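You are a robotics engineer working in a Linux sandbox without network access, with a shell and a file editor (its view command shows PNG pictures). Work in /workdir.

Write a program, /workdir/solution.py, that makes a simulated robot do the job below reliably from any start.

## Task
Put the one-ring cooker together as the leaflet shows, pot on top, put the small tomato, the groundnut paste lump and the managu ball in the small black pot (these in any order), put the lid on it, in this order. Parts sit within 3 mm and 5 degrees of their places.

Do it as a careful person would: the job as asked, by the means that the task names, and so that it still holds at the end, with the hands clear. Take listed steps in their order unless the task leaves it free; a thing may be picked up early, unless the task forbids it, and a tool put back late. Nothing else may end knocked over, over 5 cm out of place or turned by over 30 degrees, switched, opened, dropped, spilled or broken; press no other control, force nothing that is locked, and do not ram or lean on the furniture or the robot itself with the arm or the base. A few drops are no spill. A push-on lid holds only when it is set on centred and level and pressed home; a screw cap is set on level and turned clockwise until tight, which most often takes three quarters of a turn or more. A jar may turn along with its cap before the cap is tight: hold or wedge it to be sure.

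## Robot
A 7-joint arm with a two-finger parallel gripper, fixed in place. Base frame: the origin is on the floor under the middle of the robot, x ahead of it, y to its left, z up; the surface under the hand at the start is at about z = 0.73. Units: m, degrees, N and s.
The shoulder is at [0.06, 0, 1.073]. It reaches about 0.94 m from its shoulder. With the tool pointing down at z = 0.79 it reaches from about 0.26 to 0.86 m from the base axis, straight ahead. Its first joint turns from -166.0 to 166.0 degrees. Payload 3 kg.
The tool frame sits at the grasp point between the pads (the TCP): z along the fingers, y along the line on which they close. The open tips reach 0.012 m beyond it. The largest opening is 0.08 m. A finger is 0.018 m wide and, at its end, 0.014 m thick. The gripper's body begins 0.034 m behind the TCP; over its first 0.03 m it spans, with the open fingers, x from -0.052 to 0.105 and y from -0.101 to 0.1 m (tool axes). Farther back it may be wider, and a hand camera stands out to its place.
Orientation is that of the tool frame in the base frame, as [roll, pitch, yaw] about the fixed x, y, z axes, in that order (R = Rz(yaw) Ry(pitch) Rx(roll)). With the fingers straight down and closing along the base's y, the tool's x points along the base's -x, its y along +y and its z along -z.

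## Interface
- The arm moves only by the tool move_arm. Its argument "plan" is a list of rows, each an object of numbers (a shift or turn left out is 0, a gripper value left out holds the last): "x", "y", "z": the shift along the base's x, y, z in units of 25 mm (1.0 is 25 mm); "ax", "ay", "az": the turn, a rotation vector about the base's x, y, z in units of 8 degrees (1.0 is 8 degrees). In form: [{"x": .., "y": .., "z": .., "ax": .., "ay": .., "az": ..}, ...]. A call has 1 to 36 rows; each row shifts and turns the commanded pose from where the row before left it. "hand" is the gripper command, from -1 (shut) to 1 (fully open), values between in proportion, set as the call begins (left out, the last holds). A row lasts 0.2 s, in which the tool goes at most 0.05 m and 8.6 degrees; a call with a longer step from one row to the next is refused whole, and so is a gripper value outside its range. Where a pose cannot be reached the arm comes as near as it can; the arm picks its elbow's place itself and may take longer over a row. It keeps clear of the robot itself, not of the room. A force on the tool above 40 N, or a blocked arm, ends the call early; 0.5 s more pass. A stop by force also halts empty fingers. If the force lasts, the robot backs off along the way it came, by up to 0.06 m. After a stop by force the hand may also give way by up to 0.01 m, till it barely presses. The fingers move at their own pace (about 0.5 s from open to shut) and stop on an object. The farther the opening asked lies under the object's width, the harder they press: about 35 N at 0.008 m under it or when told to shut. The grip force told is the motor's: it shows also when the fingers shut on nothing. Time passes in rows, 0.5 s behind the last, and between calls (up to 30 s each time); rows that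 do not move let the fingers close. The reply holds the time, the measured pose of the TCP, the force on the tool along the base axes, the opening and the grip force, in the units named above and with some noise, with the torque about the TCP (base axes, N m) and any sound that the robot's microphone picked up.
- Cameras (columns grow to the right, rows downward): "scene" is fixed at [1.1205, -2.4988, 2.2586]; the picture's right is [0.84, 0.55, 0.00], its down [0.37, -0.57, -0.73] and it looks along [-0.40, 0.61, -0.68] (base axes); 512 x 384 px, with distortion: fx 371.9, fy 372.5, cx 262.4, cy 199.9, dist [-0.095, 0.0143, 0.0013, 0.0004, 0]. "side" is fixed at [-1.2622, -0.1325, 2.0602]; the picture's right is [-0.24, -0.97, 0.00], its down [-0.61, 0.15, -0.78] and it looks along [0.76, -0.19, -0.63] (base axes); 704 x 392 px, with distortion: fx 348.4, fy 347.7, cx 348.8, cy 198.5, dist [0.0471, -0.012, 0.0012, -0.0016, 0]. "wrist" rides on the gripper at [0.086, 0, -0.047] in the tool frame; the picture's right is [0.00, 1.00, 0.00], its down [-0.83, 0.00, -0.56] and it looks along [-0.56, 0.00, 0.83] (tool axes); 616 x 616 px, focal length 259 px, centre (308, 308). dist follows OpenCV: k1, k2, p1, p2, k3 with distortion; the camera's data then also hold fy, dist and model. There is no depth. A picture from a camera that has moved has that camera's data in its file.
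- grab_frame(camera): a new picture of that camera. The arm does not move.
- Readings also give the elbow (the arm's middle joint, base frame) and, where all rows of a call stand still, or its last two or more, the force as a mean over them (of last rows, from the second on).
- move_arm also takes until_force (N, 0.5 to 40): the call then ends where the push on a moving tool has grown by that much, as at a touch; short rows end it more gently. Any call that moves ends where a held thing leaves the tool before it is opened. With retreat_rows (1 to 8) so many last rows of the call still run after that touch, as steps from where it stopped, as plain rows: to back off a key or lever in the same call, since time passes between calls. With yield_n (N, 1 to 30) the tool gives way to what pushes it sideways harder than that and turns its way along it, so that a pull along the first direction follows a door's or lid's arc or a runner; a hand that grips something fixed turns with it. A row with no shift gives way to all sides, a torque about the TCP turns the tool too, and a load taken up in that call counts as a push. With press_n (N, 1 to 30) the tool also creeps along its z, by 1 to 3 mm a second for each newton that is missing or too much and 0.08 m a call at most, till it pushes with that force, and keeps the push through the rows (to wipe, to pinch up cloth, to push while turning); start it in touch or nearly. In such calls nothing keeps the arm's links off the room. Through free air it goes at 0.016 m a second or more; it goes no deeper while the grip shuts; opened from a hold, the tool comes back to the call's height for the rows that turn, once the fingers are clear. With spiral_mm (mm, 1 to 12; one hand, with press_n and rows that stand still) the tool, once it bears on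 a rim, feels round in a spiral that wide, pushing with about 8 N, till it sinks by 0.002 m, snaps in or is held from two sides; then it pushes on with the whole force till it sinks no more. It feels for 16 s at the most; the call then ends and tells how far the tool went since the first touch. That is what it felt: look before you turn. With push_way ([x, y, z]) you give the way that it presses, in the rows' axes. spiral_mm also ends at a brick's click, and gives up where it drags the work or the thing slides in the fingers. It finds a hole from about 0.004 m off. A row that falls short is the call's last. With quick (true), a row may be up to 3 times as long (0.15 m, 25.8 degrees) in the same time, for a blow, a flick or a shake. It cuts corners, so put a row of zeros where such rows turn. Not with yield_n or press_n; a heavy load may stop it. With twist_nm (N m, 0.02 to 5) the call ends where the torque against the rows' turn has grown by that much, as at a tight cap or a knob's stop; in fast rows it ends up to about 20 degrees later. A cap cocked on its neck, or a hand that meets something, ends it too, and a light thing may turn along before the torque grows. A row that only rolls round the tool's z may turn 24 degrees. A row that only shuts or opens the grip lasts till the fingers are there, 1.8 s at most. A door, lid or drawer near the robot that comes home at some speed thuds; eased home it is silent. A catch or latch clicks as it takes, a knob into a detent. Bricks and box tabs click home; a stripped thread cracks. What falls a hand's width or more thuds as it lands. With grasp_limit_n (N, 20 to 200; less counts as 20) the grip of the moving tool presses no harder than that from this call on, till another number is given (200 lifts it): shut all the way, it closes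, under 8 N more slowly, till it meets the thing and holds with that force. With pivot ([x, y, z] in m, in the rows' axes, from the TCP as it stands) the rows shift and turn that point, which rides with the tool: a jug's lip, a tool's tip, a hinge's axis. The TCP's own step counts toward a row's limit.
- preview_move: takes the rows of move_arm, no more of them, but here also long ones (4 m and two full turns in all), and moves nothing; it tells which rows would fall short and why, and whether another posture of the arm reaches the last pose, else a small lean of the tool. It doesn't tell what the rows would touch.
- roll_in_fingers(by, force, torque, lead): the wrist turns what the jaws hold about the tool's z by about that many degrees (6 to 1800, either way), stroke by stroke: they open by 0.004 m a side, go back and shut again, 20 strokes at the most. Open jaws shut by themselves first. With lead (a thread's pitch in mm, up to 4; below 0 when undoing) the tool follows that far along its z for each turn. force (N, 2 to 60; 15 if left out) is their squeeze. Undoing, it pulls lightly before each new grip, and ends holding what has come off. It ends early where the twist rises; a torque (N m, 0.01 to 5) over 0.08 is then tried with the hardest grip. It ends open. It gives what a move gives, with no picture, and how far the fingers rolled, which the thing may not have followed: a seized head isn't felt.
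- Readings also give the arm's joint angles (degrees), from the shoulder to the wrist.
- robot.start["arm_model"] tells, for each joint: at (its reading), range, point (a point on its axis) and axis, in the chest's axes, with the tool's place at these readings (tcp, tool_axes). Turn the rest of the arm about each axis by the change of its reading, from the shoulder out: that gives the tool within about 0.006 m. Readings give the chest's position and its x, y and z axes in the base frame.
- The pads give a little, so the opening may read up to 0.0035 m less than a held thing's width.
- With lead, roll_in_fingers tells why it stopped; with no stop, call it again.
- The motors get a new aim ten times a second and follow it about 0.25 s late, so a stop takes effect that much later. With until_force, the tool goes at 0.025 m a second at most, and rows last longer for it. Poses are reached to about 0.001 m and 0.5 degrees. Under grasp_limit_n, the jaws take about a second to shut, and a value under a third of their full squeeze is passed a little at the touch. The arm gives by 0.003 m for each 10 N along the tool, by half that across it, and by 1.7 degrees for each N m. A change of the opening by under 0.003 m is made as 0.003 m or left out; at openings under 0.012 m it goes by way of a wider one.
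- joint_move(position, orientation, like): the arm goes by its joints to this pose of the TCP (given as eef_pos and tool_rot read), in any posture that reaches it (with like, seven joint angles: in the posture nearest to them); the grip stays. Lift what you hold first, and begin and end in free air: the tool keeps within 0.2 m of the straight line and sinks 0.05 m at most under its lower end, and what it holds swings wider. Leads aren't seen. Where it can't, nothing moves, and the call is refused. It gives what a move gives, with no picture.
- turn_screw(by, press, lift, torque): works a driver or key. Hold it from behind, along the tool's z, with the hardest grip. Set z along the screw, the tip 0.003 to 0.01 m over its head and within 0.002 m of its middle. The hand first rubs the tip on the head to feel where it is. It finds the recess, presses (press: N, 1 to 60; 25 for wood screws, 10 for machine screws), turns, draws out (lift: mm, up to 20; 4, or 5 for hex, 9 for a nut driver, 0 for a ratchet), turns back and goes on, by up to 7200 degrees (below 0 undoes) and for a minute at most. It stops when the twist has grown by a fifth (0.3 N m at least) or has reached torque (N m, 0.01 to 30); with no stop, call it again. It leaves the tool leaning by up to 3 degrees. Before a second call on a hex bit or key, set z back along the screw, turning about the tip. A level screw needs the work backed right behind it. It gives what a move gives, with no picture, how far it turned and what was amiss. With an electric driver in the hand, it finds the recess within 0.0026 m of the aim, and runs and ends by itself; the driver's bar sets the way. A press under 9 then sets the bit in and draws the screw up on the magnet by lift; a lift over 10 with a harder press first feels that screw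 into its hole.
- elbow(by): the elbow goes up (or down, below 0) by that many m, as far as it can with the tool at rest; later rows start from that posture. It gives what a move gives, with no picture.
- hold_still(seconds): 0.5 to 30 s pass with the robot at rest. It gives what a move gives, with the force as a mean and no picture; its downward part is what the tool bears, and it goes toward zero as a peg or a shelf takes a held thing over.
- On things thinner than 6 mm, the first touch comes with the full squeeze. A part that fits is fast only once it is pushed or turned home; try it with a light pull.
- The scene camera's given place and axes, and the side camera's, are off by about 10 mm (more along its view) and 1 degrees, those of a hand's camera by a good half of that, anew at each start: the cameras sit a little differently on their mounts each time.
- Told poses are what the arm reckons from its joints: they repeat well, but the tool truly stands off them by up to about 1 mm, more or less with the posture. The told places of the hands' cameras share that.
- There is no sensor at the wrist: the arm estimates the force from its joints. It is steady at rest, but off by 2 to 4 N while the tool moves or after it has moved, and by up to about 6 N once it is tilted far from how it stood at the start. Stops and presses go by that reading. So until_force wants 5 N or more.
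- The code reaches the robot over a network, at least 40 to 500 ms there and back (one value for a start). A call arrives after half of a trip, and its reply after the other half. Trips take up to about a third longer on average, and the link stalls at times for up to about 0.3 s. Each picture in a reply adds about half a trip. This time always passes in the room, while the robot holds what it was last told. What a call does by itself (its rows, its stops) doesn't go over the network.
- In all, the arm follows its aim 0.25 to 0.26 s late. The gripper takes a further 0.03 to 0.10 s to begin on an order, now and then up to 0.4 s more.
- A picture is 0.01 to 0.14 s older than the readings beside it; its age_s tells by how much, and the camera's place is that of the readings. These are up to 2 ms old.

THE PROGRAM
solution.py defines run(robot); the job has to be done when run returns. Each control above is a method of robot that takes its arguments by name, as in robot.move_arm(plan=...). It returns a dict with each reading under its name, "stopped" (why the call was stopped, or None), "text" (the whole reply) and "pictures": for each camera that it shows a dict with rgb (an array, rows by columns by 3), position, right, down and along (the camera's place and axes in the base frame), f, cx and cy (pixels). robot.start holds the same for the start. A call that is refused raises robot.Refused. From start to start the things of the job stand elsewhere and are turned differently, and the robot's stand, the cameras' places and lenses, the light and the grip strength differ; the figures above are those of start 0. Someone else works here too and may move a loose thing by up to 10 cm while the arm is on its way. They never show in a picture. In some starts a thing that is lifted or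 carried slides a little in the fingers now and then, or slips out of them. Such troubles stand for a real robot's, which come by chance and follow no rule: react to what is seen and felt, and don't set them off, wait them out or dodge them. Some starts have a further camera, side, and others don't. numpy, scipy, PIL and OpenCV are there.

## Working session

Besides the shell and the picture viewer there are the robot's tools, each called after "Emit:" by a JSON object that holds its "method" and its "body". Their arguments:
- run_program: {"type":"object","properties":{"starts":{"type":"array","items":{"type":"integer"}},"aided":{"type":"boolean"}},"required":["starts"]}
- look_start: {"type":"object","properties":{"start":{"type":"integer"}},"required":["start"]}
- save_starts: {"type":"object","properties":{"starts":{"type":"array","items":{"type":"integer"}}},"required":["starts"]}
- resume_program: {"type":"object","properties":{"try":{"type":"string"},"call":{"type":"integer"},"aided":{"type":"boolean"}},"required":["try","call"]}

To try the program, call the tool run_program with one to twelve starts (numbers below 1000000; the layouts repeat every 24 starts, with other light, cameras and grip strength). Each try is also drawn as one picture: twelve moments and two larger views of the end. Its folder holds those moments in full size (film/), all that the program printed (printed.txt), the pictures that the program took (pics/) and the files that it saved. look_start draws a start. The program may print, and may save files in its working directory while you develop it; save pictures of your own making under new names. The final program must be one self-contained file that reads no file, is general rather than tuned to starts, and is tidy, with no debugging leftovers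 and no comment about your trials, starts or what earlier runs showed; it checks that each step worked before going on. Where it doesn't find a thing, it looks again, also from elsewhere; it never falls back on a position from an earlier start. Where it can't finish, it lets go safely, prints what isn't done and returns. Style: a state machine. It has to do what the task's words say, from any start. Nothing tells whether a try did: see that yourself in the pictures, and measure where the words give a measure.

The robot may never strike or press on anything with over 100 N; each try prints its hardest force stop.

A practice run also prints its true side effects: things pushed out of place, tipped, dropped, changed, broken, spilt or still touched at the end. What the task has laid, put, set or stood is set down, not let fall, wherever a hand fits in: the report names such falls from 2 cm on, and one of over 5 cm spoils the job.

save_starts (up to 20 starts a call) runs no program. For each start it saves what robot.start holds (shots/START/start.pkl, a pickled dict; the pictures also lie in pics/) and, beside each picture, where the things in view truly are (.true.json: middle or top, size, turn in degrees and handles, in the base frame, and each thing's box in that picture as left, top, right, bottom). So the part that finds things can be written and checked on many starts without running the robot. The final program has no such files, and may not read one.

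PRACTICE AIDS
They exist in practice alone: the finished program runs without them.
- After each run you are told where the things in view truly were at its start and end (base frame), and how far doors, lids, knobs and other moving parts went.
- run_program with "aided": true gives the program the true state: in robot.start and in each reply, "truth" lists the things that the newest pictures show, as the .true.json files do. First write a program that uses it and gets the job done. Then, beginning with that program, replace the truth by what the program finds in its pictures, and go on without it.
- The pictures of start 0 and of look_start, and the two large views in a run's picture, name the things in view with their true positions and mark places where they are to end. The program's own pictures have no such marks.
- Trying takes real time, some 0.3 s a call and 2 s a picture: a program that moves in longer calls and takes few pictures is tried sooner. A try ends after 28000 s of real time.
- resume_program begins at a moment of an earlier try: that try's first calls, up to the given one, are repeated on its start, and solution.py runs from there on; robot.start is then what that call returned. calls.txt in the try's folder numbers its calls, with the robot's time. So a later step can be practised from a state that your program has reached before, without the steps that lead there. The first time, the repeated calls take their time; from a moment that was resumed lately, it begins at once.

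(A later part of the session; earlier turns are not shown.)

```bash
cd /workdir; ls; ls src dev; wc -l src/*; cat src/f_job.py
```

```text
dev
mont.py
pics
runs
shots
show.py
solution.py
src
start0
v
dev:
base.py
build.py
cal10.pkl
col.py
dims.py
ed.py
harness.py
layouts.py
lg.sh
lib.py
ortho.py
proto.py
proto2.py
shape.py
sift_cal.py
sol.py
t_a.py
t_b.py
t_c.py
t_cal.py
t_col.py
t_dims.py
t_edge.py
t_food.py
t_lip.py
t_plan.py
t_spot.py
t_why.py
vm.py
x5.npy
x5b.npy

src:
a_geometry.py
b_models.py
c_vision.py
d_plan.py
e_arm.py
f_job.py
  116 src/a_geometry.py
  129 src/b_models.py
  326 src/c_vision.py
  245 src/d_plan.py
   69 src/e_arm.py
  450 src/f_job.py
 1335 total

# ------------------------------------------------------------------ the job

class State(Enum):
    FIND_COOKER = auto()
    SURVEY = auto()
    CHOOSE = auto()
    SEARCH = auto()
    APPROACH = auto()
    GRASP = auto()
    CARRY = auto()
    SET_DOWN = auto()
    VERIFY = auto()
    RECOVER = auto()
    FINISH = auto()
    END = auto()


HIGH = TABLE + 0.39
HOVER = 0.05
BARE = ('table', 'leaf')
VISITS = {State.FIND_COOKER: 2, State.SEARCH: 6, State.APPROACH: 12, State.CARRY: 9, State.VERIFY: 5}


class Job:
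    """The state machine. Each state is a method of the same name that returns the next state."""

    def __init__(self, robot):
        self.arm, self.lens = Arm(robot), Lens()
        self.ways = ways_to_hold()
        self.poses, self.clutter = {}, None
        self.done, self.visits = [], Counter()
        self.kind = None    # the thing being worked on
        self.way = None     # how it is to be held
        self.grip = None    # its pose in the tool frame while it is held
        self.origin = None  # the hand's pose where it was taken
        self.failed = []    # poses of the hand that the arm did not get to

    def run(self):
        state = State.FIND_COOKER
        while state is not State.END:
            self.visits[state, self.kind] += 1
            if self.visits[state, self.kind] > VISITS.get(state, np.inf):
                state = State.FINISH
            try:
                state = getattr(self, state.name.lower())()
            except self.arm.robot.Refused as refusal:
                print(f'Refused: {refusal}')
                state = State.END if state is State.FINISH else State.FINISH
        missing = [kind.name for kind in JOB if kind not in self.done]
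        print('Not in place: ' + ', '.join(missing) if missing else 'The cooker is built, the pot is filled and covered.')

    # -------------------------------------------------------------- states

    def find_cooker(self):
        self.arm.go(self.arm.tool.raised(max(0, HIGH - self.arm.tool.p[2])), hand=1.0)
        views = []
        for heading in (np.clip(azimuth(self.arm.tool.p), -60, 60), 0, -45, -80, 45, 80):
            if not self.arm.go(hand_pose(polar(heading, 0.45, HIGH), heading)):
                break
            views.append(self.arm.picture(self.lens))
            self.lens.table = table_colour(views)
            if self.lens.table is None:
                continue
            for likeness, pose in spot(views[-1:], COOKER, polar(heading, 0.6, TABLE), 0.5, TABLE, BARE):
                facing_away = level(pose.p, azimuth(pose.p) + wrap(pose.yaw - azimuth(pose.p), 90))
                poses = fit(views[-1:], {COOKER: facing_away}, {COOKER: Leeway((0.02, 0.02, 0.01), (1e-3, 1e-3, 5))}, 0.015)
                if likeness > 0.25 and agreement(views[-1:], COOKER, poses)[0] > 0.75:
                    self.poses = {COOKER: level([*poses[COOKER].p[:2], TABLE], poses[COOKER].yaw)}
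                    return State.SURVEY
        return State.FIND_COOKER

    def survey(self):
        """Looks over the table, calibrates the camera on the cooker and finds everything else."""
        views = self.overview()
        cooker = self.poses[COOKER].p
        for spin in (100, -80):
            if self.arm.go(looking_at(cooker + DECK * UP, 0.25, azimuth(cooker) + spin)):
                views.append(self.arm.picture(self.lens))
        if len(views) < 5:
            return State.FINISH
        self.lens.table = table_colour(views)
        self.poses = fit(views, self.poses, {COOKER: resting(COOKER)}, 0.015, calibrate=True)
        if agreement(views, COOKER, self.poses)[0] < 0.7:
            self.lens.mount = Pose(np.zeros(3))
            return State.FIND_COOKER
        self.lens.calibrated = True
        for view in views:
            view.mask_hand()
        for kind in JOB:
            self.locate(views[:6], kind, self.workplace(), 0.55, anywhere=False)
        rigid = {kind: resting(kind) for kind in self.poses if kind not in FOODS}
        self.poses = fit(views, self.poses, rigid, 0.002, calibrate=True)
        self.clutter = Clutter(self.workplace())
        for view in views:
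            self.clutter.carve(view, self.poses)
        self.clutter.forget(self.poses)
        self.clutter.lean_leaflet(self.poses[COOKER])
        return State.CHOOSE

    def choose(self):
        self.kind, self.failed = next((kind for kind in JOB if kind not in self.done), None), []
        if self.kind is None:
            return State.FINISH
        return State.APPROACH if self.kind in self.poses else State.SEARCH

    def search(self):
        """Looks for the thing round the place where it was last, then all over the table."""
        last = self.poses.pop(self.kind, None)
        if last is not None:
            ground = np.array([*last.p[:2], TABLE + 0.03])
            if self.locate(self.look_round(ground, 0.33, 3), self.kind, ground, 0.25):
                return State.APPROACH
        self.arm.go(self.arm.tool.raised(max(0, HIGH - self.arm.tool.p[2])))
        if self.locate(self.overview(), self.kind, self.workplace(), 0.6):
            return State.APPROACH
        return State.SEARCH

    def approach(self):
        """Comes down over the thing in two steps, and looks each time whether it is still there."""
        self.way = self.plan()
        if self.way is None:
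            return State.SEARCH
        for height in (0.10, 0.04):
            before = self.poses[self.kind]
            above = (before @ self.way.hand).raised(height)
            if not self.travel(above, hand=grip_command(self.way.opening)):
                self.failed.append(above)
                return State.RECOVER
            if not self.track([self.look()], self.kind):
                return State.SEARCH
            if gap(before.p, self.poses[self.kind].p) > 0.005 or before.angle_to(self.poses[self.kind]) > 6:
                return State.APPROACH
        return State.GRASP

    def grasp(self):
        hand = self.poses[self.kind] @ self.way.hand
        if not (self.arm.go(hand.raised(0.033), hand, pace=0.004, until_force=8) and self.arm.settle(hand)):
            self.failed.append(hand)
            return State.RECOVER
        if not (self.close_gently() if self.kind in FOODS else self.close_firmly()):
            self.arm.set_opening(self.way.opening)
            self.arm.go(self.arm.tool.raised(0.05))
            return State.SEARCH
        self.grip, self.origin = self.way.grip, self.arm.tool
        return State.CARRY

    def carry(self):
        if not self.arm.go(self.arm.tool.raised(0.02), pace=0.005):
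            return State.RECOVER
        cost, landing = self.best_landing(self.grip.inverse(), self.terrain(self.kind), self.arm.tool)
        if cost == np.inf:
            return State.FINISH
        if not self.travel(landing.raised(HOVER), pace=0.025):
            self.failed.append(landing)
            return State.RECOVER
        return State.SET_DOWN

    def set_down(self):
        """Lines the held thing up over its place by sight, lowers it until it is there and lets go."""
        if not (self.lower_food() if self.kind in FOODS else self.lower_part()):
            return State.RECOVER
        self.poses[self.kind], self.grip = self.arm.tool @ self.grip, None
        self.arm.set_opening(max(self.arm.opening + 0.007, release_opening(self.kind)))
        self.arm.go(self.arm.tool.raised(0.03), pace=0.005)
        self.arm.go(self.arm.tool.raised(0.06))
        return State.VERIFY

    def verify(self):
        """Measures where the thing has come to rest; what is not in its place is taken again."""
        kind = self.kind
        if kind in FOODS:
            views = self.look_round(self.poses[POT].p + 0.03 * UP, 0.26, 1, pitches=(30, 22))
            self.measure(views, (COOKER, POT))
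            for each in [other for other in FOODS if other in self.done] + [kind]:
                inside = self.locate(views, each, self.poses[POT].p, 0.06) and in_pot(self.poses[each], self.poses[POT])
            if not inside:
                return State.SEARCH
            if not self.seated(POT, 0.0028):
                self.done.remove(POT)
        else:
            views = self.look_round(self.poses[kind].p + kind.height / 2 * UP, 0.13 + kind.radius, 2)
            self.measure(views, SEATS[kind].parents)
            self.poses[kind] = level([*self.poses[kind].p[:2], seat(kind, self.poses, 0).p[2]], self.poses[kind].yaw)
            if not self.track(views, kind):
                return State.SEARCH
            if not self.seated(kind, 0.0018 if self.visits[State.VERIFY, kind] < 3 else 0.0027):
                return State.APPROACH
        self.done.append(kind)
        return State.CHOOSE

    def recover(self):
        """After a move that failed: backs off, and finds out whether the thing is still in the hand."""
        was_held = self.grip is not None
        if was_held:
            self.poses[self.kind] = self.arm.tool @ self.grip
        self.arm.go(self.arm.tool.raised(0.04), pace=0.015)
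        if not was_held:
            return State.APPROACH
        if self.still_held(self.look()):
            self.track(self.look_round(self.poses[COOKER].p + DECK * UP, 0.33, 2), COOKER)
            return State.CARRY
        self.grip, self.failed = None, []
        self.arm.set_opening(0.08)
        return State.SEARCH

    def finish(self):
        """Puts back what is still held and takes the hand clear."""
        if self.grip is not None:
            if self.travel(self.origin.raised(0.02), pace=0.025):
                self.arm.go(self.origin.raised(-0.002), pace=0.001, until_force=5)
            else:
                self.arm.go(self.arm.tool.raised(TABLE - self.arm.tool.p[2]), pace=0.002, until_force=5)
            self.grip = None
            self.arm.set_opening(release_opening(self.kind))
        self.arm.go(self.arm.tool.raised(max(0, HIGH - 0.07 - self.arm.tool.p[2])))
        heading = azimuth(self.arm.tool.p)
        self.arm.go(hand_pose(polar(heading, 0.45, HIGH), heading + 45))
        return State.END

    # -------------------------------------------------------------- looking

    def workplace(self):
        return self.poses[COOKER]([-0.1, 0, 0])

    def overview(self):
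        """Pictures of the table from the robot's side and from above its far part."""
        heading, radius = azimuth(self.poses[COOKER].p), gap(self.poses[COOKER].p, SHOULDER)
        near = [hand_pose(polar(heading + off, 0.45, HIGH), heading + off) for off in (-33, 0, 33)]
        far = [hand_pose(polar(heading + off, min(radius + 0.04, 0.82), HIGH - 0.06), heading + off + 180, 30)
               for off in (23, 0, -23)]
        return [self.arm.picture(self.lens) for pose in near + far if self.arm.go(pose)]

    def look(self):
        """Takes a picture, and notes from it what is free and whether anything has been moved."""
        view = self.arm.picture(self.lens)
        if self.grip is not None:
            self.poses[self.kind] = self.arm.tool @ self.grip
        for kind in [kind for kind in self.poses if kind is not self.kind and kind not in self.done]:
            share, tried = agreement([view], kind, self.poses)
            if tried > 50 and share < 0.2:
                self.locate([view], kind, self.poses[kind].p, 0.13, anywhere=False)
        self.clutter.carve(view, self.poses)
        return view

    def look_round(self, point, distance, count, pitches=(0, 15, 30)):
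        """Pictures of a point from so many different sides."""
        terrain, views, spins = self.terrain(), [], []
        options = [(spin, looking_at(point, distance + farther, spin, pitch), 30 * farther + 0.02 * abs(pitch - pitches[0]))
                   for spin, pitch, farther in product(azimuth(point) + np.arange(-90, 181, 15), pitches, (0, 0.05, 0.1))]
        options = [(spin, pose, cost + terrain.cost(pose.raised(-0.02), 0.08)) for spin, pose, cost in options
                   if stretch(pose) < FULL_STRETCH]
        for _ in range(count):
            now = course(self.arm.tool)[3]
            rated = [(cost + 0.005 * abs(spin - now), spin, pose) for spin, pose, cost in options
                     if cost < np.inf and all(abs(spin - other) > 70 for other in spins)]
            if rated:
                _, spin, pose = min(rated, key=lambda option: option[0])
                spins.append(spin)
                if self.travel(pose):
                    views.append(self.look())
        return views or [self.look()]

    def rests(self, kind, anywhere):
        """What the thing may lie on: (height, colours round it, the thing that bounds the place)."""
        rests = [(TABLE + BOARD, ('white', 'table'), None)] if kind in FOODS else []
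        if kind not in FOODS or anywhere:
            rests.append((TABLE, BARE, None))
        if anywhere:
            rests.append((TABLE + DECK, ('brown', 'red', 'black', 'table'), COOKER))
            if kind in FOODS and POT in self.poses:
                rests.append((self.poses[POT].p[2] + POT_FLOOR, tuple(set(PAINTS) - {kind.marks[0][0]}), POT))
            if kind in SEATS and all(parent in self.poses for parent in SEATS[kind].parents):
                rests.append((seat(kind, self.poses, 0).p[2], ('brown', 'red', 'black', 'table'), COOKER))
        return rests

    def sightings(self, views, kind, near, within, anywhere):
        """Where the thing shows within a distance of a point: [(share of its outline, pose)], the likeliest first."""
        found = []
        for height, ground, holder in self.rests(kind, anywhere) if views else []:
            for likeness, pose in spot(views, kind, near, within, height, ground):
                if likeness < (0.3 if kind in FOODS else 0.1):
                    continue
                if holder and gap(pose.p, self.poses[holder].p) > holder.radius:
                    continue
                for leeway, trust in [(resting(kind), 1)] + [(askew(kind), 0.8)] * (anywhere and len(views) > 1):
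                    poses = fit(views, self.poses | {kind: pose}, {kind: leeway}, 0.006)
                    share = agreement(views, kind, poses)[0]
                    if share > enough(kind) and not (kind in (CROWN, CAP) and has_bore(views, kind, poses[kind])):
                        found.append((share * trust * np.sqrt(likeness), share, poses[kind]))
        return [option[1:] for option in sorted(found, key=lambda option: -option[0])]

    def locate(self, views, kind, near, within, anywhere=True, better_than=0):
        """Finds the thing within a distance of a point. True if it was found."""
        for share, pose in self.sightings(views, kind, near, within, anywhere):
            if share > better_than:
                self.shift(kind, pose)
                if self.clutter:
                    self.clutter.forget({kind: self.poses[kind]})
                return True
        return False

    def shift(self, kind, pose):
        """Notes a thing's new pose; what stands on the cooker goes with it."""
        if kind is COOKER:
            pose = level(pose.p, self.poses[COOKER].yaw + wrap(pose.yaw - self.poses[COOKER].yaw, 90))
            for part in self.done:
                self.poses[part] = pose @ self.poses[COOKER].inverse() @ self.poses[part]
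        self.poses[kind] = pose

    def track(self, views, kind):
        """Measures a thing that should be about where it was, or else looks close by. True if it was seen."""
        guesses = [(self.poses[kind], resting(kind), 0.006, 0), (self.poses[kind], askew(kind), 0.006, 0.08)]
        share, pose = best_fit(views, self.poses, kind, guesses[:len(views)])
        share *= paint_share(views, kind, pose) > 0.2
        if share < 0.75 and self.locate(views, kind, self.poses[kind].p, 0.13, len(views) > 1, better_than=share + 0.1):
            return True
        if share > enough(kind):
            self.shift(kind, pose)
        return share > enough(kind)

    def measure(self, views, kinds):
        """Makes the poses of things that stand still more exact, as far as they show."""
        for kind in kinds:
            leeway = Leeway((0.001, 0.001, 1e-5), (1e-3, 1e-3, 1) if kind.period else NO_TURN)
            poses = fit(views, self.poses, {kind: leeway}, 0.003)
            share, tried = agreement(views, kind, poses)
            if share > enough(kind) and tried > 30:
                self.shift(kind, poses[kind])

    def seated(self, kind, tolerance):
        pose = self.poses[kind]
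        place = seat(kind, self.poses, pose.yaw)
        twist = abs(wrap(pose.yaw - place.yaw)) if kind.period else 0
        return gap(pose.p, place.p) < tolerance and abs(pose.p[2] - place.p[2]) < 0.0025 and max(pose.tilt, twist) < 3.5

    def still_held(self, view):
        """Whether the thing is in the hand; if so, its pose there is measured."""
        kind = self.kind
        if kind not in FOODS and self.arm.opening < 0.5 * HELD_WIDTH[kind]:
            return False
        give = {POT: (2, 0.5, 4), **dict.fromkeys(FOODS, NO_TURN)}.get(kind, (0.3, 0.5, 1))
        steady = Leeway((0.0012, 0.0008, 0.001), give, view.tool)
        slid = Leeway((0.004, 0.001, 0.005), NO_TURN if kind in FOODS else (give[0], 6, 5), view.tool)
        guesses = [(view.tool @ level(np.zeros(3), twist) @ self.grip, *trial)
                   for twist in ((0, -4, 4) if kind is POT else (0,))
                   for trial in ((steady, 0.002, 0), (slid, 0.006 + 0.08 * kind.radius, 0.12))]
        share, pose = best_fit([view], self.poses, kind, guesses)
        if kind in FOODS and self.arm.squeeze < 0.5 and paint_share([view], kind, pose) < 0.2:
            return False
        if share > enough(kind) - 0.15:
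            self.poses[kind] = by_its_teeth(view, pose) if kind is CROWN else pose
            self.grip = view.tool.inverse() @ self.poses[kind]
        return True

    # -------------------------------------------------------------- planning and moving

    def terrain(self, without=None):
        return Terrain(self.clutter, {kind: pose for kind, pose in self.poses.items() if kind is not without})

    def shunned(self, tool):
        """A cost for poses like those that the arm did not get to."""
        return 4 * sum(gap(tool.p, other.p) < 0.03 and tool.angle_to(other) < 20 for other in self.failed)

    def best_landing(self, hand, terrain, start):
        spin = course(start)[3]
        rated = [(cost + self.shunned(tool) + 0.004 * abs(course(tool)[3] - spin), tool)
                 for cost, tool in landings(self.kind, hand, self.poses, terrain) if cost < np.inf]
        return min(rated, key=lambda option: option[0], default=(np.inf, None))

    def plan(self):
        """The way to hold the thing that leaves most room, both where it lies and where it is to go."""
        terrain, pose = self.terrain(self.kind), self.poses[self.kind]
        rated = [(way.cost + terrain.cost(pose @ way.hand, way.opening) + self.shunned(pose @ way.hand), way)
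                 for way in self.ways[self.kind]]
        lowest, best = np.inf, None
        for cost, way in sorted(rated, key=lambda option: option[0])[:1 if self.kind in FOODS else 120]:
            if cost >= lowest:
                break
            cost += self.best_landing(way.grip.inverse(), terrain, pose @ way.hand)[0]
            if cost < lowest:
                lowest, best = cost, way
        return best

    def travel(self, target, pace=0.04, **options):
        """Goes to a pose: up, across over everything on the way, and down."""
        start, held = self.arm.tool, self.grip is not None
        if gap(start.p, target.p) < 0.006 and start.angle_to(target) < 7:
            return self.arm.go(target, pace=min(pace, 0.02), **options)
        terrain = self.terrain(self.kind if held else None)
        below = np.vstack([finger_points(0.03), finger_points(0.08)])
        if held:
            below = np.vstack([below, self.grip(underside(self.kind))])
        height = max(pose.p[2] + terrain.shortfall(np.vstack([arm_points(pose), pose(below)]))[-1]
                     for pose in between(start, target, np.linspace(0, 1, 40)))
        stops = [pose.raised(height - pose.p[2]) for pose in (start, target) if height > pose.p[2]]
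        return self.arm.go(*stops, target, pace=pace, **options)

    def close_firmly(self):
        self.arm.set_opening(0)
        return abs(self.arm.opening - HELD_WIDTH[self.kind]) < 0.003

    def close_gently(self):
        """Narrows the grip in small steps, each from a wider opening, until the food is just held."""
        width = 2 * self.kind.radius
        for opening in np.arange(width + 0.003, 0.68 * width, -0.0013):
            self.arm.set_opening(opening)
            if self.arm.squeeze > FOOD_SQUEEZE[self.kind]:
                return True
            self.arm.set_opening(opening + 0.004)
        return False

    def lower_part(self):
        """True if the part has come to bear at the height of its seat."""
        kind = self.kind
        for _ in range(3):
            view = self.look()
            if not self.still_held(view):
                return False
            self.measure([view], SEATS[kind].parents)
            hand = seat(kind, self.poses, (view.tool @ self.grip).yaw) @ self.grip.inverse()
            if self.arm.near(hand.raised(HOVER), 0.005, 2) or not self.arm.go(hand.raised(HOVER), pace=0.01):
                break
        if not (self.arm.go(hand.raised(0.012), pace=0.008) and self.arm.settle(hand.raised(0.012))):
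            return False
        self.arm.go(self.arm.tool.raised(-0.02), pace=0.001, until_force=5)
        return bool(self.arm.stopped) and self.arm.tool.p[2] - hand.p[2] < 0.004 and self.arm.opening > 0.5 * HELD_WIDTH[kind]

    def lower_food(self):
        view = self.look()
        if not self.still_held(view):
            return False
        self.measure([view], (COOKER, POT))
        hand = Pose(np.array([*self.arm.tool.p[:2], self.poses[POT].p[2] + POT_HEIGHT - 0.032]), self.arm.tool.R)
        self.arm.go(hand.raised(0.012), pace=0.01)
        self.arm.go(hand, pace=0.0015, until_force=5)
        return self.arm.tool.p[2] - hand.p[2] < 0.008


def enough(kind):
    """The share of a thing's outline that has to be seen for it to count as found."""
    return 0.6 if kind in (CROWN, CAP, LID) else 0.45


def underside(kind):
    return np.vstack([kind.points, lattice((-1, 1), (-1, 1), 0, 0.25) * kind.radius * 0.7])


def run(robot):
    Job(robot).run()
```

```bash
cd /workdir; cat src/d_plan.py src/e_arm.py
```

```text
# ------------------------------------------------------------------ room for the hand

class Clutter:
    """Whatever else stands on the table: the space that no picture has shown to be empty."""

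    def __init__(self, centre):
        self.sheet = Sheet(centre, 0.7, 0.007)
        self.levels = TABLE + np.arange(0, 0.32, 0.012)
        self.filled = np.ones((self.sheet.size, self.sheet.size, len(self.levels)), bool)
        self.seen = np.zeros(self.filled.shape[:2], bool)

    def carve(self, view, poses):
        """Empties what lies in front of the bare table or above a known thing in this picture."""
        floor = np.where(view.paints['table'] + view.paints['leaf'] > 0.4, 0, np.inf).astype(np.float32)
        for kind, pose in sorted(poses.items(), key=lambda item: item[1].p[2] + item[0].height):
            for corners in (pose(solid) for solid in kind.solids):
                pixels = view.project(corners)
                if pixels.min() > -1e4:
                    hull, top = cv2.convexHull(np.int32(pixels)), corners[:, 2].max()
                    cv2.fillConvexPoly(floor, hull, top)
                    cv2.polylines(floor, [hull], True, top, 7)
        floor = cv2.dilate(np.where(view.clear > 0, floor, np.inf).astype(np.float32), np.ones((7, 7)))
        i, j, k = np.nonzero(self.filled)
        u, v = np.rint(view.project(np.c_[self.sheet.xy[i, j], self.levels[k]])).astype(int).T
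        shown = (u >= 0) & (u < floor.shape[1]) & (v >= 0) & (v < floor.shape[0])
        i, j, k, u, v = (a[shown] for a in (i, j, k, u, v))
        self.filled[i, j, k] = self.levels[k] < floor[v, u]
        self.seen |= sample(view.clear, self.sheet.pixels(view, TABLE)) > 0.99

    def forget(self, poses):
        """Takes the known things, and the blind corners beside them, out of the clutter."""
        for kind, pose in poses.items():
            patch = np.zeros(self.filled.shape[:2], np.uint8)
            cv2.fillConvexPoly(patch, cv2.convexHull(self.sheet.index(pose(kind.points))[:, ::-1].astype(np.int32)), 1)
            near = cv2.distanceTransform(1 - patch, cv2.DIST_L2, 3) * self.sheet.cell < (0.05 if kind in FOODS else 0.025)
            self.filled &= ~(near[..., None] & (self.levels < pose.p[2] + kind.height + 0.04))

    def lean_leaflet(self, cooker):
        """Empties the space over the leaflet, which leans back behind the cooker."""
        x, y = ((self.sheet.xy - cooker.p[:2]) @ cooker.R[:2, :2]).transpose(2, 0, 1)
        foot = x[self.filled[..., 0] & (x > 0.11) & (abs(y) < 0.18)].min(initial=0.2)
        face = TABLE + 0.02 + LEAFLET_SLOPE * (x - foot)
        self.filled &= ~(((x >= foot) & (abs(y) < 0.28))[..., None] & (self.levels > face[..., None]))

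    def heights(self):
        """The top of the clutter that stands on the table, for each cell."""
        table = np.zeros(self.seen.shape, np.uint8)
        bare = cv2.erode(np.uint8(~self.filled[..., 0]), np.ones((3, 3)))
        _, patches, stats, _ = cv2.connectedComponentsWithStats(bare)
        largest = patches == 1 + stats[1:, cv2.CC_STAT_AREA].argmax()
        cv2.fillConvexPoly(table, cv2.convexHull(cv2.findNonZero(np.uint8(largest))), 1)
        inside = cv2.erode(table & self.seen, np.ones((13, 13)))
        stack = np.cumprod(self.filled, axis=2).sum(2) * inside
        return np.where(stack > 0, self.levels[stack.astype(int) - 1] + 0.006, 0)


def lattice(xs, ys, z, pitch=0.01):
    return np.array(list(product(*(np.linspace(a, b, int((b - a) / pitch) + 2) for a, b in (xs, ys)), [z])))


HAND_BODY = np.vstack([lattice((-0.022, 0.022), (-0.101, 0.101), -0.034),
                       lattice((0.022, 0.105), (-0.045, 0.045), -0.034),
                       *[lattice((x, x), (-0.101, 0.101), z) for x, z in ((0.034, -0.045), (-0.034, -0.045))],
                       *[lattice((x, x), (-0.101, 0.101), z) for x in (-0.034, 0.034) for z in (-0.075, -0.1)],
                       lattice((-0.052, -0.052), (-0.06, 0.06), -0.055), lattice((0.11, 0.11), (-0.045, 0.045), -0.08),
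                       lathe((0.055, -0.11), (0.06, -0.14), (0.06, -0.17), count=16)])
WRIST_BALL = lathe((0.02, -0.065), (0.048, -0.048), (0.068, 0), count=10)
FULL_STRETCH = 0.714


def finger_points(opening):
    one = np.vstack([lattice((-0.009, 0.009), (opening / 2, opening / 2 + thick), z, 0.005)
                     for thick, z in ((0.013, 0.012), (0.016, -0.005), (0.022, -0.02), (0.028, -0.034))])
    return np.vstack([one, one * [1, -1, 1]])


def wrist_of(tool):
    """The point in which the wrist's axes cross."""
    along = tool.R[:, 2]
    flange = tool.p - 0.207 * along - SHOULDER
    outward = flange - flange @ along * along
    return SHOULDER + flange - 0.088 * outward / np.linalg.norm(outward)


def stretch(tool):
    return np.linalg.norm(wrist_of(tool) - SHOULDER)


def spin_and_lean(tool):
    """The tool's spin, counted within the last joint's range, and its lean in its own axes."""
    swing = Rotation.align_vectors([tool.R[:, 2]], [-UP])[0].as_matrix()
    middle = azimuth(tool.p) + 45
    spin = middle + wrap(Pose(tool.p, swing.T @ tool.R @ FINGERS_DOWN).yaw - middle)
    return spin, Rotation.from_matrix(hand_pose(tool.p, spin).R.T @ tool.R).as_rotvec(degrees=True)


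def course(tool):
    """A pose as azimuth, radius, height, spin, pitch and roll: what changes evenly on a move."""
    spin, (roll, pitch, _) = spin_and_lean(tool)
    return np.array([azimuth(tool.p), gap(tool.p, SHOULDER), tool.p[2], spin, pitch, roll])


def between(start, end, shares):
    """Poses on the way from one to another, on an arc round the shoulder and drawn in where out of reach."""
    a, b, path = course(start), course(end), []
    for share in shares:
        heading, radius, z, *angles = a + share * (b - a)
        excess = stretch(hand_pose(polar(heading, radius, z), *angles)) - FULL_STRETCH - 0.003
        path.append(hand_pose(polar(heading, radius - 1.1 * max(0, excess), z), *angles))
    return path


def arm_points(tool):
    """Points on the underside of the hand's body, the wrist and the forearm."""
    wrist = wrist_of(tool)
    joints = (tool.p - 0.207 * tool.R[:, 2], wrist, wrist + 0.15 * (SHOULDER - wrist), wrist + 0.3 * (SHOULDER - wrist))
    return np.vstack([tool(HAND_BODY), *(joint + WRIST_BALL for joint in joints)])


class Terrain:
    """The height of everything on the table, swollen by a few margins."""
    MARGINS = (0.003, 0.006, 0.012, 0.021)

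    def __init__(self, clutter, poses):
        self.sheet = Sheet(clutter.sheet.xy.mean((0, 1)), 0.7, 0.003)
        height = np.float32(clutter.heights()[tuple(clutter.sheet.index(self.sheet.xy).transpose(2, 0, 1))])
        for kind, pose in poses.items():
            for corners in (pose(solid) for solid in kind.solids):
                layer = np.zeros_like(height)
                cv2.fillConvexPoly(layer, cv2.convexHull(self.sheet.index(corners)[:, ::-1].astype(np.int32)),
                                   corners[:, 2].max())
                if kind is POT:
                    layer[np.linalg.norm(self.sheet.xy - pose.p[:2], axis=2) < POT_MOUTH] = pose.p[2] + POT_FLOOR
                np.maximum(height, layer, out=height)
        sizes = [2 * round(margin / self.sheet.cell) + 1 for margin in self.MARGINS]
        self.swollen = np.array([cv2.dilate(height, cv2.getStructuringElement(cv2.MORPH_ELLIPSE, (size, size))) + margin
                                 for size, margin in zip(sizes, self.MARGINS)])

    def shortfall(self, points):
        """How far the points would have to rise to keep each margin."""
        i, j = self.sheet.index(points).T
        return (self.swollen[:, i, j] - points[:, 2]).max(1)

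    def cost(self, tool, opening):
        """How awkward a pose of the hand is; infinite where it is out of reach or touches something."""
        reach = max(stretch(tool), stretch(tool.raised(0.08)))
        twist = abs(wrap(Pose(tool.p, tool.R @ FINGERS_DOWN).yaw - azimuth(tool.p) - 45))
        if reach > FULL_STRETCH or twist > 158:
            return np.inf
        body, tips = self.shortfall(arm_points(tool)) > 0, self.shortfall(tool(finger_points(opening))) > 0
        if body[0] or tips[0] or tool(HAND_BODY)[:, 2].min() < TABLE + 0.012:
            return np.inf
        return body @ (0, 3, 1.5, 0.7) + tips @ (0, 2, 1, 0.4) + max(0, reach - 0.695) * 60 + max(0, twist - 125) * 0.05


# ------------------------------------------------------------------ ways to hold the things

@dataclass
class Grasp:
    """The hand's pose in a thing's frame; once lifted, the thing sags by an angle about the tool's x."""
    hand: Pose
    opening: float
    cost: float
    sag: float = 0

    @property
    def grip(self):
        pivot = Pose(np.array([0, 0, -0.022]))
        return pivot @ Pose(np.zeros(3), turn([self.sag, 0, 0])) @ pivot.inverse() @ self.hand.inverse()


def pinches(contact, lowest, opening, spins, pitches, rolls=(0,)):
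    """Grasps with the pads' lower middle on a point of the thing and their tips above `lowest`."""
    for spin, pitch, roll in product(spins, pitches, rolls):
        hand = hand_pose(contact, spin, pitch, roll) @ Pose(np.array([0, 0, -0.005]))
        hand = hand.raised(max(0, lowest - hand(finger_points(opening))[:, 2].min()))
        yield Grasp(hand, opening, 0.025 * abs(pitch) + 0.5 * abs(roll))


def ways_to_hold():
    spins, pitches = range(0, 360, 10), (-15, -8, 0, 8, 15, 22, 29, 36, 43)
    ways = {CROWN: [*pinches((0, 0, 0.0125), 0.007, 0.074, spins, pitches, (-3, 0, 3))],
            CAP: [*pinches((0, 0, 0.0105), 0.005, 0.072, spins, pitches, (-3, 0, 3))],
            LID: [*pinches((0, 0, 0.030), 0.0225, 0.052, spins, pitches)], SUPPORT: [], POT: []}
    for kind in FOODS:
        ways[kind] = [*pinches((0, 0, kind.height / 2 + 0.002), 0.004, 2 * kind.radius + 0.013, spins, pitches[:7])]
    for side in range(0, 360, 90):
        ways[SUPPORT] += pinches(0.046 * unit(side) + 0.036 * UP, 0, 0.026, (side, side + 180), pitches[1:7])
    for side, camera in product([*range(40, 141, 10), *range(220, 321, 10)], (90, -90)):
        hand = hand_pose(POT_RIM * unit(side) + (POT_HEIGHT - 0.018) * UP, side + camera)
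        ways[POT].append(Grasp(hand, 0.03, 0.015 * abs(wrap(side - camera / 90 * 50, 180)), 5.1 * np.sign(camera)))
    return ways


@dataclass
class Seat:
    """Where a part belongs: centred on its parents, so high above the first one's foot and so turned against it."""
    parents: tuple
    height: float
    yaw: float = 0
    period: float = 0


SEATS = {CROWN: Seat((COOKER,), 0.062, 0, 15), CAP: Seat((CROWN,), 0.014), SUPPORT: Seat((COOKER,), DECK, 0, 90),
         POT: Seat((COOKER, SUPPORT), 0.104, 90, 180), LID: Seat((POT,), 0.072)}
HELD_WIDTH = {CROWN: 0.057, CAP: 0.0545, SUPPORT: 0.0055, POT: 0.005, LID: 0.031}
FOOD_SQUEEZE = {TOMATO: 2.0, MANAGU: 2.0, PASTE: 1.3}


def seat(kind, poses, yaw):
    """The pose in which a part belongs that is nearest to the given yaw."""
    place = SEATS[kind]
    base, middle = poses[place.parents[0]], np.mean([poses[parent].p for parent in place.parents], axis=0)
    if place.period:
        yaw += wrap(base.yaw + place.yaw - yaw, place.period)
    return level([*middle[:2], base.p[2] + place.height], yaw)


def release_opening(kind):
    return 2 * kind.radius + 0.005 if kind in FOODS else HELD_WIDTH[kind] + 0.015


def landings(kind, hand, poses, terrain):
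    """Poses of the hand in which the thing it holds is at its place: [(cost, pose)]."""
    opening = release_opening(kind)
    if kind not in FOODS:
        tools = [seat(kind, poses, yaw) @ hand for yaw in range(0, 360, SEATS[kind].period or 15)]
        return [(terrain.cost(tool, opening), tool) for tool in tools]
    pot, found = poses[POT], []
    others = [poses[other].p for other in FOODS if other is not kind and other in poses and in_pot(poses[other], pot)]
    for radius, side in [(0, 0), *product((0.02, 0.033), range(0, 360, 10))]:
        point = pot.p + radius * unit(side) + (POT_HEIGHT - 0.0305) * UP
        gaps = np.array([gap(point, other) for other in others])
        crowding = 1000 * np.maximum(0, 0.054 - gaps).sum() + 100 * abs(gaps - 0.057).sum() + 300 * (0.033 - radius)
        for spin in range(side, side + 360, 180 if radius > 0.03 else 30):
            found.append((crowding + terrain.cost(hand_pose(point, spin), opening), hand_pose(point, spin)))
    return found


def looking_at(point, distance, spin, pitch=0.0):
    """The pose of the hand that shows a point in the middle of the picture."""
    aim = hand_pose(point, spin, pitch)
    return aim @ Pose(-CAMERA - distance * np.array([-0.562, 0, 0.827]))


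# ------------------------------------------------------------------ the arm

class Arm:
    """Moves the robot between poses and keeps its last readings."""

    def __init__(self, robot):
        self.robot, self.bias = robot, np.zeros(3)
        self.note(robot.start)
        camera = camera_pose(robot.start['pictures']['wrist'])
        self.mount = Pose(CAMERA, self.tool.R.T @ camera.R)
        self.bias = camera.p - self.tool(CAMERA)  # brings the arm's readings in line with the camera's
        self.note(robot.start)

    def note(self, reply):
        self.tool = Pose(reply['eef_pos'] + self.bias, Rotation.from_euler('xyz', reply['tool_rot'], degrees=True).as_matrix())
        self.opening, self.squeeze, self.stopped = reply['opening'], reply['finger_force'], reply['stopped']

    def follow(self, path, **options):
        """Runs through the poses, one to a row, and comes to rest. False if it was stopped."""
        rows = []
        for before, after in zip([self.tool, *path], path):
            rotation = Rotation.from_matrix(after.R @ before.R.T).as_rotvec(degrees=True)
            values = [*(after.p - before.p) / 0.025, *rotation / 8]
            rows.append(dict(zip(('x', 'y', 'z', 'ax', 'ay', 'az'), map(float, values))))
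        rows += [{}, {}]
        for first in range(0, len(rows), 36):
            self.note(self.robot.move_arm(plan=rows[first:first + 36], **options))
            if self.stopped:
                return False
        return True

    def go(self, *targets, pace=0.04, **options):
        """Goes through the targets, at most `pace` metres to a row. True if it arrived."""
        path = []
        for start, end in zip([self.tool, *targets], targets):
            a, b = course(start), course(end)
            length = np.linalg.norm((b - a)[:3] * [np.radians(max(a[1], b[1])), 1, 1])
            turning = abs(b[3] - a[3]) + np.linalg.norm((b - a)[4:])
            steps = np.ones(int(max(length / pace, turning / 7.5)) + 1)
            if len(steps) > 1 and pace > 0.005:
                steps = np.r_[0.5, steps[1:], 0.5]
            path += between(start, end, np.cumsum(steps) / steps.sum())
        return self.follow(path, **options) and self.near(targets[-1], 0.004, 2.5)

    def near(self, target, distance, angle):
        return np.linalg.norm(self.tool.p - target.p) < distance and self.tool.angle_to(target) < angle

    def settle(self, target):
        """Takes out what is left of the way to a pose; the joints stick, so whole corrections overshoot."""
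        for _ in range(4):
            if self.near(target, 0.0007, 0.6):
                break
            if not self.follow(between(self.tool, target, [0.7])):
                return False
        return self.near(target, 0.002, 1.5)

    def set_opening(self, width):
        self.note(self.robot.move_arm(plan=[{}] * 3, hand=grip_command(width)))

    def picture(self, lens):
        picture = self.robot.grab_frame(camera='wrist')['pictures']['wrist']
        self.tool = camera_pose(picture) @ self.mount.inverse()
        return View(picture, self.tool, self.opening, lens)


def grip_command(width):
    return float(np.clip(width / 0.04 - 1, -1, 1))
```

```bash
cd /workdir; cat src/a_geometry.py src/b_models.py
```

```text
"""Builds the one-ring cooker as its leaflet shows, fills the pot and puts the lid on.

Things are found in the wrist camera's pictures by their colours, and measured by fitting the
outlines of simple models. A state machine takes them one by one: locate, plan, approach, grasp,
carry, set down, verify. Units: m, N and degrees.
"""
from collections import Counter
from dataclasses import dataclass, field
from enum import Enum, auto
from functools import cached_property
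from itertools import product

import cv2
import numpy as np
from scipy.spatial import ConvexHull
from scipy.spatial.transform import Rotation

TABLE = 0.73
SHOULDER = np.array([0.06, 0.0, 1.073])
CAMERA = np.array([0.0858, 0.0, -0.047])
UP = np.array([0.0, 0.0, 1.0])
FINGERS_DOWN = np.diag([-1.0, 1.0, -1.0])


# ------------------------------------------------------------------ geometry

def unit(angle):
    return np.array([np.cos(np.radians(angle)), np.sin(np.radians(angle)), 0.0])


def wrap(angle, period=360.0):
    return (angle + period / 2) % period - period / 2


def turn(vector):
    return Rotation.from_rotvec(vector, degrees=True).as_matrix()


def azimuth(point):
    return np.degrees(np.arctan2(point[1] - SHOULDER[1], point[0] - SHOULDER[0]))


def polar(angle, radius, z):
    return np.array([*(SHOULDER + radius * unit(angle))[:2], z])


def gap(a, b):
    return np.linalg.norm(a[:2] - b[:2])


@dataclass
class Pose:
    p: np.ndarray
    R: np.ndarray = field(default_factory=lambda: np.eye(3))

    def __matmul__(self, other):
        return Pose(self(other.p), self.R @ other.R)

    def __call__(self, points):
        return np.asarray(points) @ self.R.T + self.p

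    def inverse(self):
        back = np.linalg.inv(self.R)
        return Pose(-back @ self.p, back)

    def raised(self, height):
        return Pose(self.p + height * UP, self.R)

    def angle_to(self, other):
        return np.degrees(Rotation.from_matrix(other.R @ self.R.T).magnitude())

    @property
    def yaw(self):
        return np.degrees(np.arctan2(self.R[1, 0] - self.R[0, 1], self.R[0, 0] + self.R[1, 1]))

    @property
    def tilt(self):
        return np.degrees(np.arccos(np.clip(self.R[2, 2], -1, 1)))


def level(point, yaw=0.0):
    return Pose(np.array(point, float), turn(yaw * UP))


def hand_pose(point, spin, pitch=0.0, roll=0.0):
    """The tool spun about the vertical, pitched (camera up) and rolled over one finger."""
    return Pose(np.array(point, float), turn(spin * UP) @ FINGERS_DOWN @ turn([roll, pitch, 0]))


def ring(radius, z, count=48):
    angles = np.arange(count) * 2 * np.pi / count
    return np.c_[radius * np.cos(angles), radius * np.sin(angles), np.full(count, z)]


def lathe(*profile, count=48):
    return np.vstack([ring(radius, z, count) for radius, z in profile])


def box(xs, ys, zs, rounding=0.0):
    corners = np.array(list(product(xs, ys, zs)), float)
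    if not rounding:
        return corners
    signs = np.sign(corners - corners.mean(0))
    ways = np.array([w for w in product((0, 0.5, 1), repeat=3) if max(w) == 1])
    ways /= np.linalg.norm(ways, axis=1, keepdims=True)
    return (corners[:, None] + signs[:, None] * rounding * (ways - 1)).reshape(-1, 3)


def ball(width, height):
    angles = np.radians(np.arange(-75, 76, 15))
    return lathe(*zip(width / 2 * np.cos(angles), height / 2 * (1 + np.sin(angles))), count=24)


def around(count, *clouds):
    return [cloud @ turn(360 / count * k * UP).T for k in range(count) for cloud in clouds]


# ------------------------------------------------------------------ what the things look like

# Colours beside the table's, as log(G/R), log(B/G), log(G): mean and spread.
PAINTS = {
    'table': ((-0.01, 0.01, 0.0), (0.04, 0.04, 0.35)),
    'steel': ((-0.17, 0.22, 0.1), (0.035, 0.045, 0.3)),
    'black': ((-0.12, 0.25, -1.15), (0.08, 0.13, 0.4)),
    'brown': ((-0.54, -0.13, -0.5), (0.08, 0.11, 0.3)),
    'white': ((-0.20, 0.11, 0.3), (0.035, 0.04, 0.3)),
    'red': ((-1.05, -0.23, -0.7), (0.22, 0.15, 0.3)),
    'leaf': ((-0.04, -0.12, -0.6), (0.06, 0.09, 0.25)),
    'tan': ((-0.38, -0.07, 0.08), (0.04, 0.05, 0.25)),
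}

# Weights of R, G and B under which the inside of an outline is brighter than its outside.
BLUER, DULLER, DARKER, REDDER = (0, 0, 1), (0, 0, -1), (-1, -1, 0), (1, -1, 0)


def band(inner, outer):
    return lambda x, y: (np.hypot(x, y) >= inner) & (np.hypot(x, y) <= outer)


def frame(inner, outer):
    return lambda x, y: np.abs(np.maximum(abs(x), abs(y)) - (inner + outer) / 2) <= (outer - inner) / 2


def bars(start, end, half_width, both=False):
    def along_x(x, y):
        return (abs(x) >= start) & (abs(x) <= end) & (abs(y) <= half_width)
    return lambda x, y: along_x(x, y) | (both & along_x(y, x))


@dataclass
class Edge:
    """A convex point cloud whose outline, moved out by `swell`, shows in a picture up to the height `below`."""
    cloud: np.ndarray
    contrast: tuple
    swell: float = 0.0
    below: float = 1.0


def holds(cloud, other):
    middle = (other.min(0) + other.max(0)) / 2
    return bool(np.all((middle > cloud.min(0) - 0.002) & (middle < cloud.max(0) + 0.002)))


class Kind:
    """A thing's model, with its origin in the middle of its foot.

    solids: convex point clouds that make up its body.
    edges: the outlines by which it is measured; it strays from them by about `roughness`.
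    marks: (paint, height, region) as seen from above; 'ground' is whatever it rests on.
    period: the turn after which it looks the same; 0 for a round thing.
    """

    def __init__(self, name, solids, edges, marks, period=0, roughness=0.0003):
        self.name, self.solids, self.edges, self.marks = name, solids, edges, marks
        self.period, self.roughness = period, roughness
        self.points = np.vstack(solids)
        self.height = self.points[:, 2].max()
        self.radius = np.hypot(*self.points[:, :2].T).max()
        self.faces = [np.unique(ConvexHull(s).equations.round(6), axis=0) for s in solids]
        self.apart = [[not (holds(s, e.cloud) or holds(e.cloud, s)) for s in solids] for e in edges]


def food(name, paint, contrast, width, height, roughness):
    marks = [(paint, 0.7 * height, band(0, 0.018)), ('ground', 0.5 * height, band(0.033, 0.042))]
    return Kind(name, [ball(width, height)], [Edge(ball(width, height), contrast)], marks, roughness=roughness)


BOARD, DECK, RING_TOP = 0.008, 0.058, 0.070
POT_RIM, POT_MOUTH, POT_HEIGHT, POT_FLOOR = 0.0773, 0.075, 0.078, 0.004
POT_HANDLE = ([(0.083, -0.0219, 0.066), (0.095, -0.0213, 0.0664)], [(0.103, -0.011, 0.0669), (0.103, 0.011, 0.0669)],
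              [(0.095, 0.0213, 0.0664), (0.083, 0.0219, 0.066)])
LEAFLET_SLOPE = 2.2
LID_KNOB = lathe((0.0155, 0.031), (0.0155, 0.039))

COOKER = Kind(
    'cooker',
    solids=[box((-0.105, 0.105), (-0.105, 0.105), (0, DECK)),
            *around(4, box((0.083, 0.097), (-0.097, 0.097), (DECK, 0.064))),
            box((-0.135, -0.105), (-0.02, 0.02), (0.008, 0.048)),
            lathe((0.029, DECK), (0.029, RING_TOP), count=16),
            box((0.036, 0.044), (-0.004, 0.004), (DECK, 0.079))],
    edges=[Edge(np.vstack([box((-0.105, 0.105), (-0.105, 0.105), (0.008, DECK), rounding=0.009),
                           *around(4, box((0.09, 0.097), (-0.085, 0.085), (0.06, 0.0635)))]), REDDER),
           Edge(ring(0.0292, RING_TOP), BLUER)],
    marks=[('brown', DECK, frame(0.088, 0.102)), ('ground', 0.03, frame(0.125, 0.145))], period=90)
CROWN = Kind(
    'burner crown',
    solids=[lathe((0.02, 0), (0.029, 0.008), (0.029, 0.021), count=16)],
    edges=[Edge(ring(0.0283, 0.021), BLUER), Edge(ring(0.0185, 0.021), DULLER)],
    marks=[('steel', 0.021, band(0, 0.027)), ('ground', 0.015, band(0.034, 0.044))], roughness=0.0009)
CAP = Kind(
    'burner cap',
    solids=[lathe((0.017, 0), (0.028, 0.006), (0.028, 0.015), count=16)],
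    edges=[Edge(lathe((0.0278, 0.007), (0.0278, 0.0133)), DARKER)],
    marks=[('black', 0.014, band(0, 0.025)), ('ground', 0.01, band(0.033, 0.043))])
SUPPORT = Kind(
    'pan support',
    solids=around(4, box((0.079, 0.085), (-0.085, 0.085), (0, 0.006)),
                  box((0.034, 0.085), (-0.003, 0.003), (0.034, 0.046)),
                  box((0.079, 0.085), (-0.003, 0.003), (0.006, 0.034))),
    edges=[Edge(bar, DARKER) for bar in around(4, box((0.0785, 0.0848), (-0.085, 0.085), (0.0003, 0.006), 0.001),
                                               box((0.035, 0.0845), (-0.0025, 0.0025), (0.0345, 0.0455), 0.001))],
    marks=[('black', 0.004, frame(0.079, 0.085)), ('black', 0.042, bars(0.038, 0.08, 0.003, both=True)),
           ('ground', 0.004, frame(0.05, 0.07))], period=90)
POT = Kind(
    'pot',
    solids=[lathe((0.075, 0), (0.079, POT_HEIGHT), count=24),
            *around(2, box((0.078, 0.107), (-0.026, 0.026), (0.06, 0.072)))],
    edges=[Edge(ring(0.0755, 0.0776, 96), DULLER),
           Edge(lathe((0.0716, 0.0005), (0.0746, 0.008), (0.08, POT_HEIGHT)), DARKER, below=0.066),
           *[Edge(wire, DARKER, swell=0.0042) for wire in around(2, *POT_HANDLE)]],
    marks=[('black', POT_HEIGHT, band(0, 0.072)), ('ground', POT_HEIGHT, band(0.085, 0.097)),
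           ('black', 0.068, bars(0.099, 0.107, 0.02))], period=180)
LID = Kind(
    'lid',
    solids=[lathe((0.072, 0), (0.081, 0.007), (0.081, 0.01), (0.016, 0.022), count=24), LID_KNOB[::3]],
    edges=[Edge(ring(0.0812, 0.0088), BLUER), Edge(LID_KNOB, DARKER)],
    marks=[('steel', 0.012, band(0.045, 0.076)), ('black', 0.039, band(0, 0.012)),
           ('ground', 0.009, band(0.086, 0.098))])
TOMATO = food('tomato', 'red', REDDER, 0.049, 0.038, 0.001)
PASTE = food('groundnut paste', 'tan', (1, 0, -1), 0.048, 0.034, 0.0012)
MANAGU = food('managu ball', 'leaf', (0, 0.6, -1), 0.052, 0.040, 0.0016)
FOODS = (MANAGU, TOMATO, PASTE)
JOB = (CROWN, CAP, SUPPORT, POT, *FOODS, LID)
```

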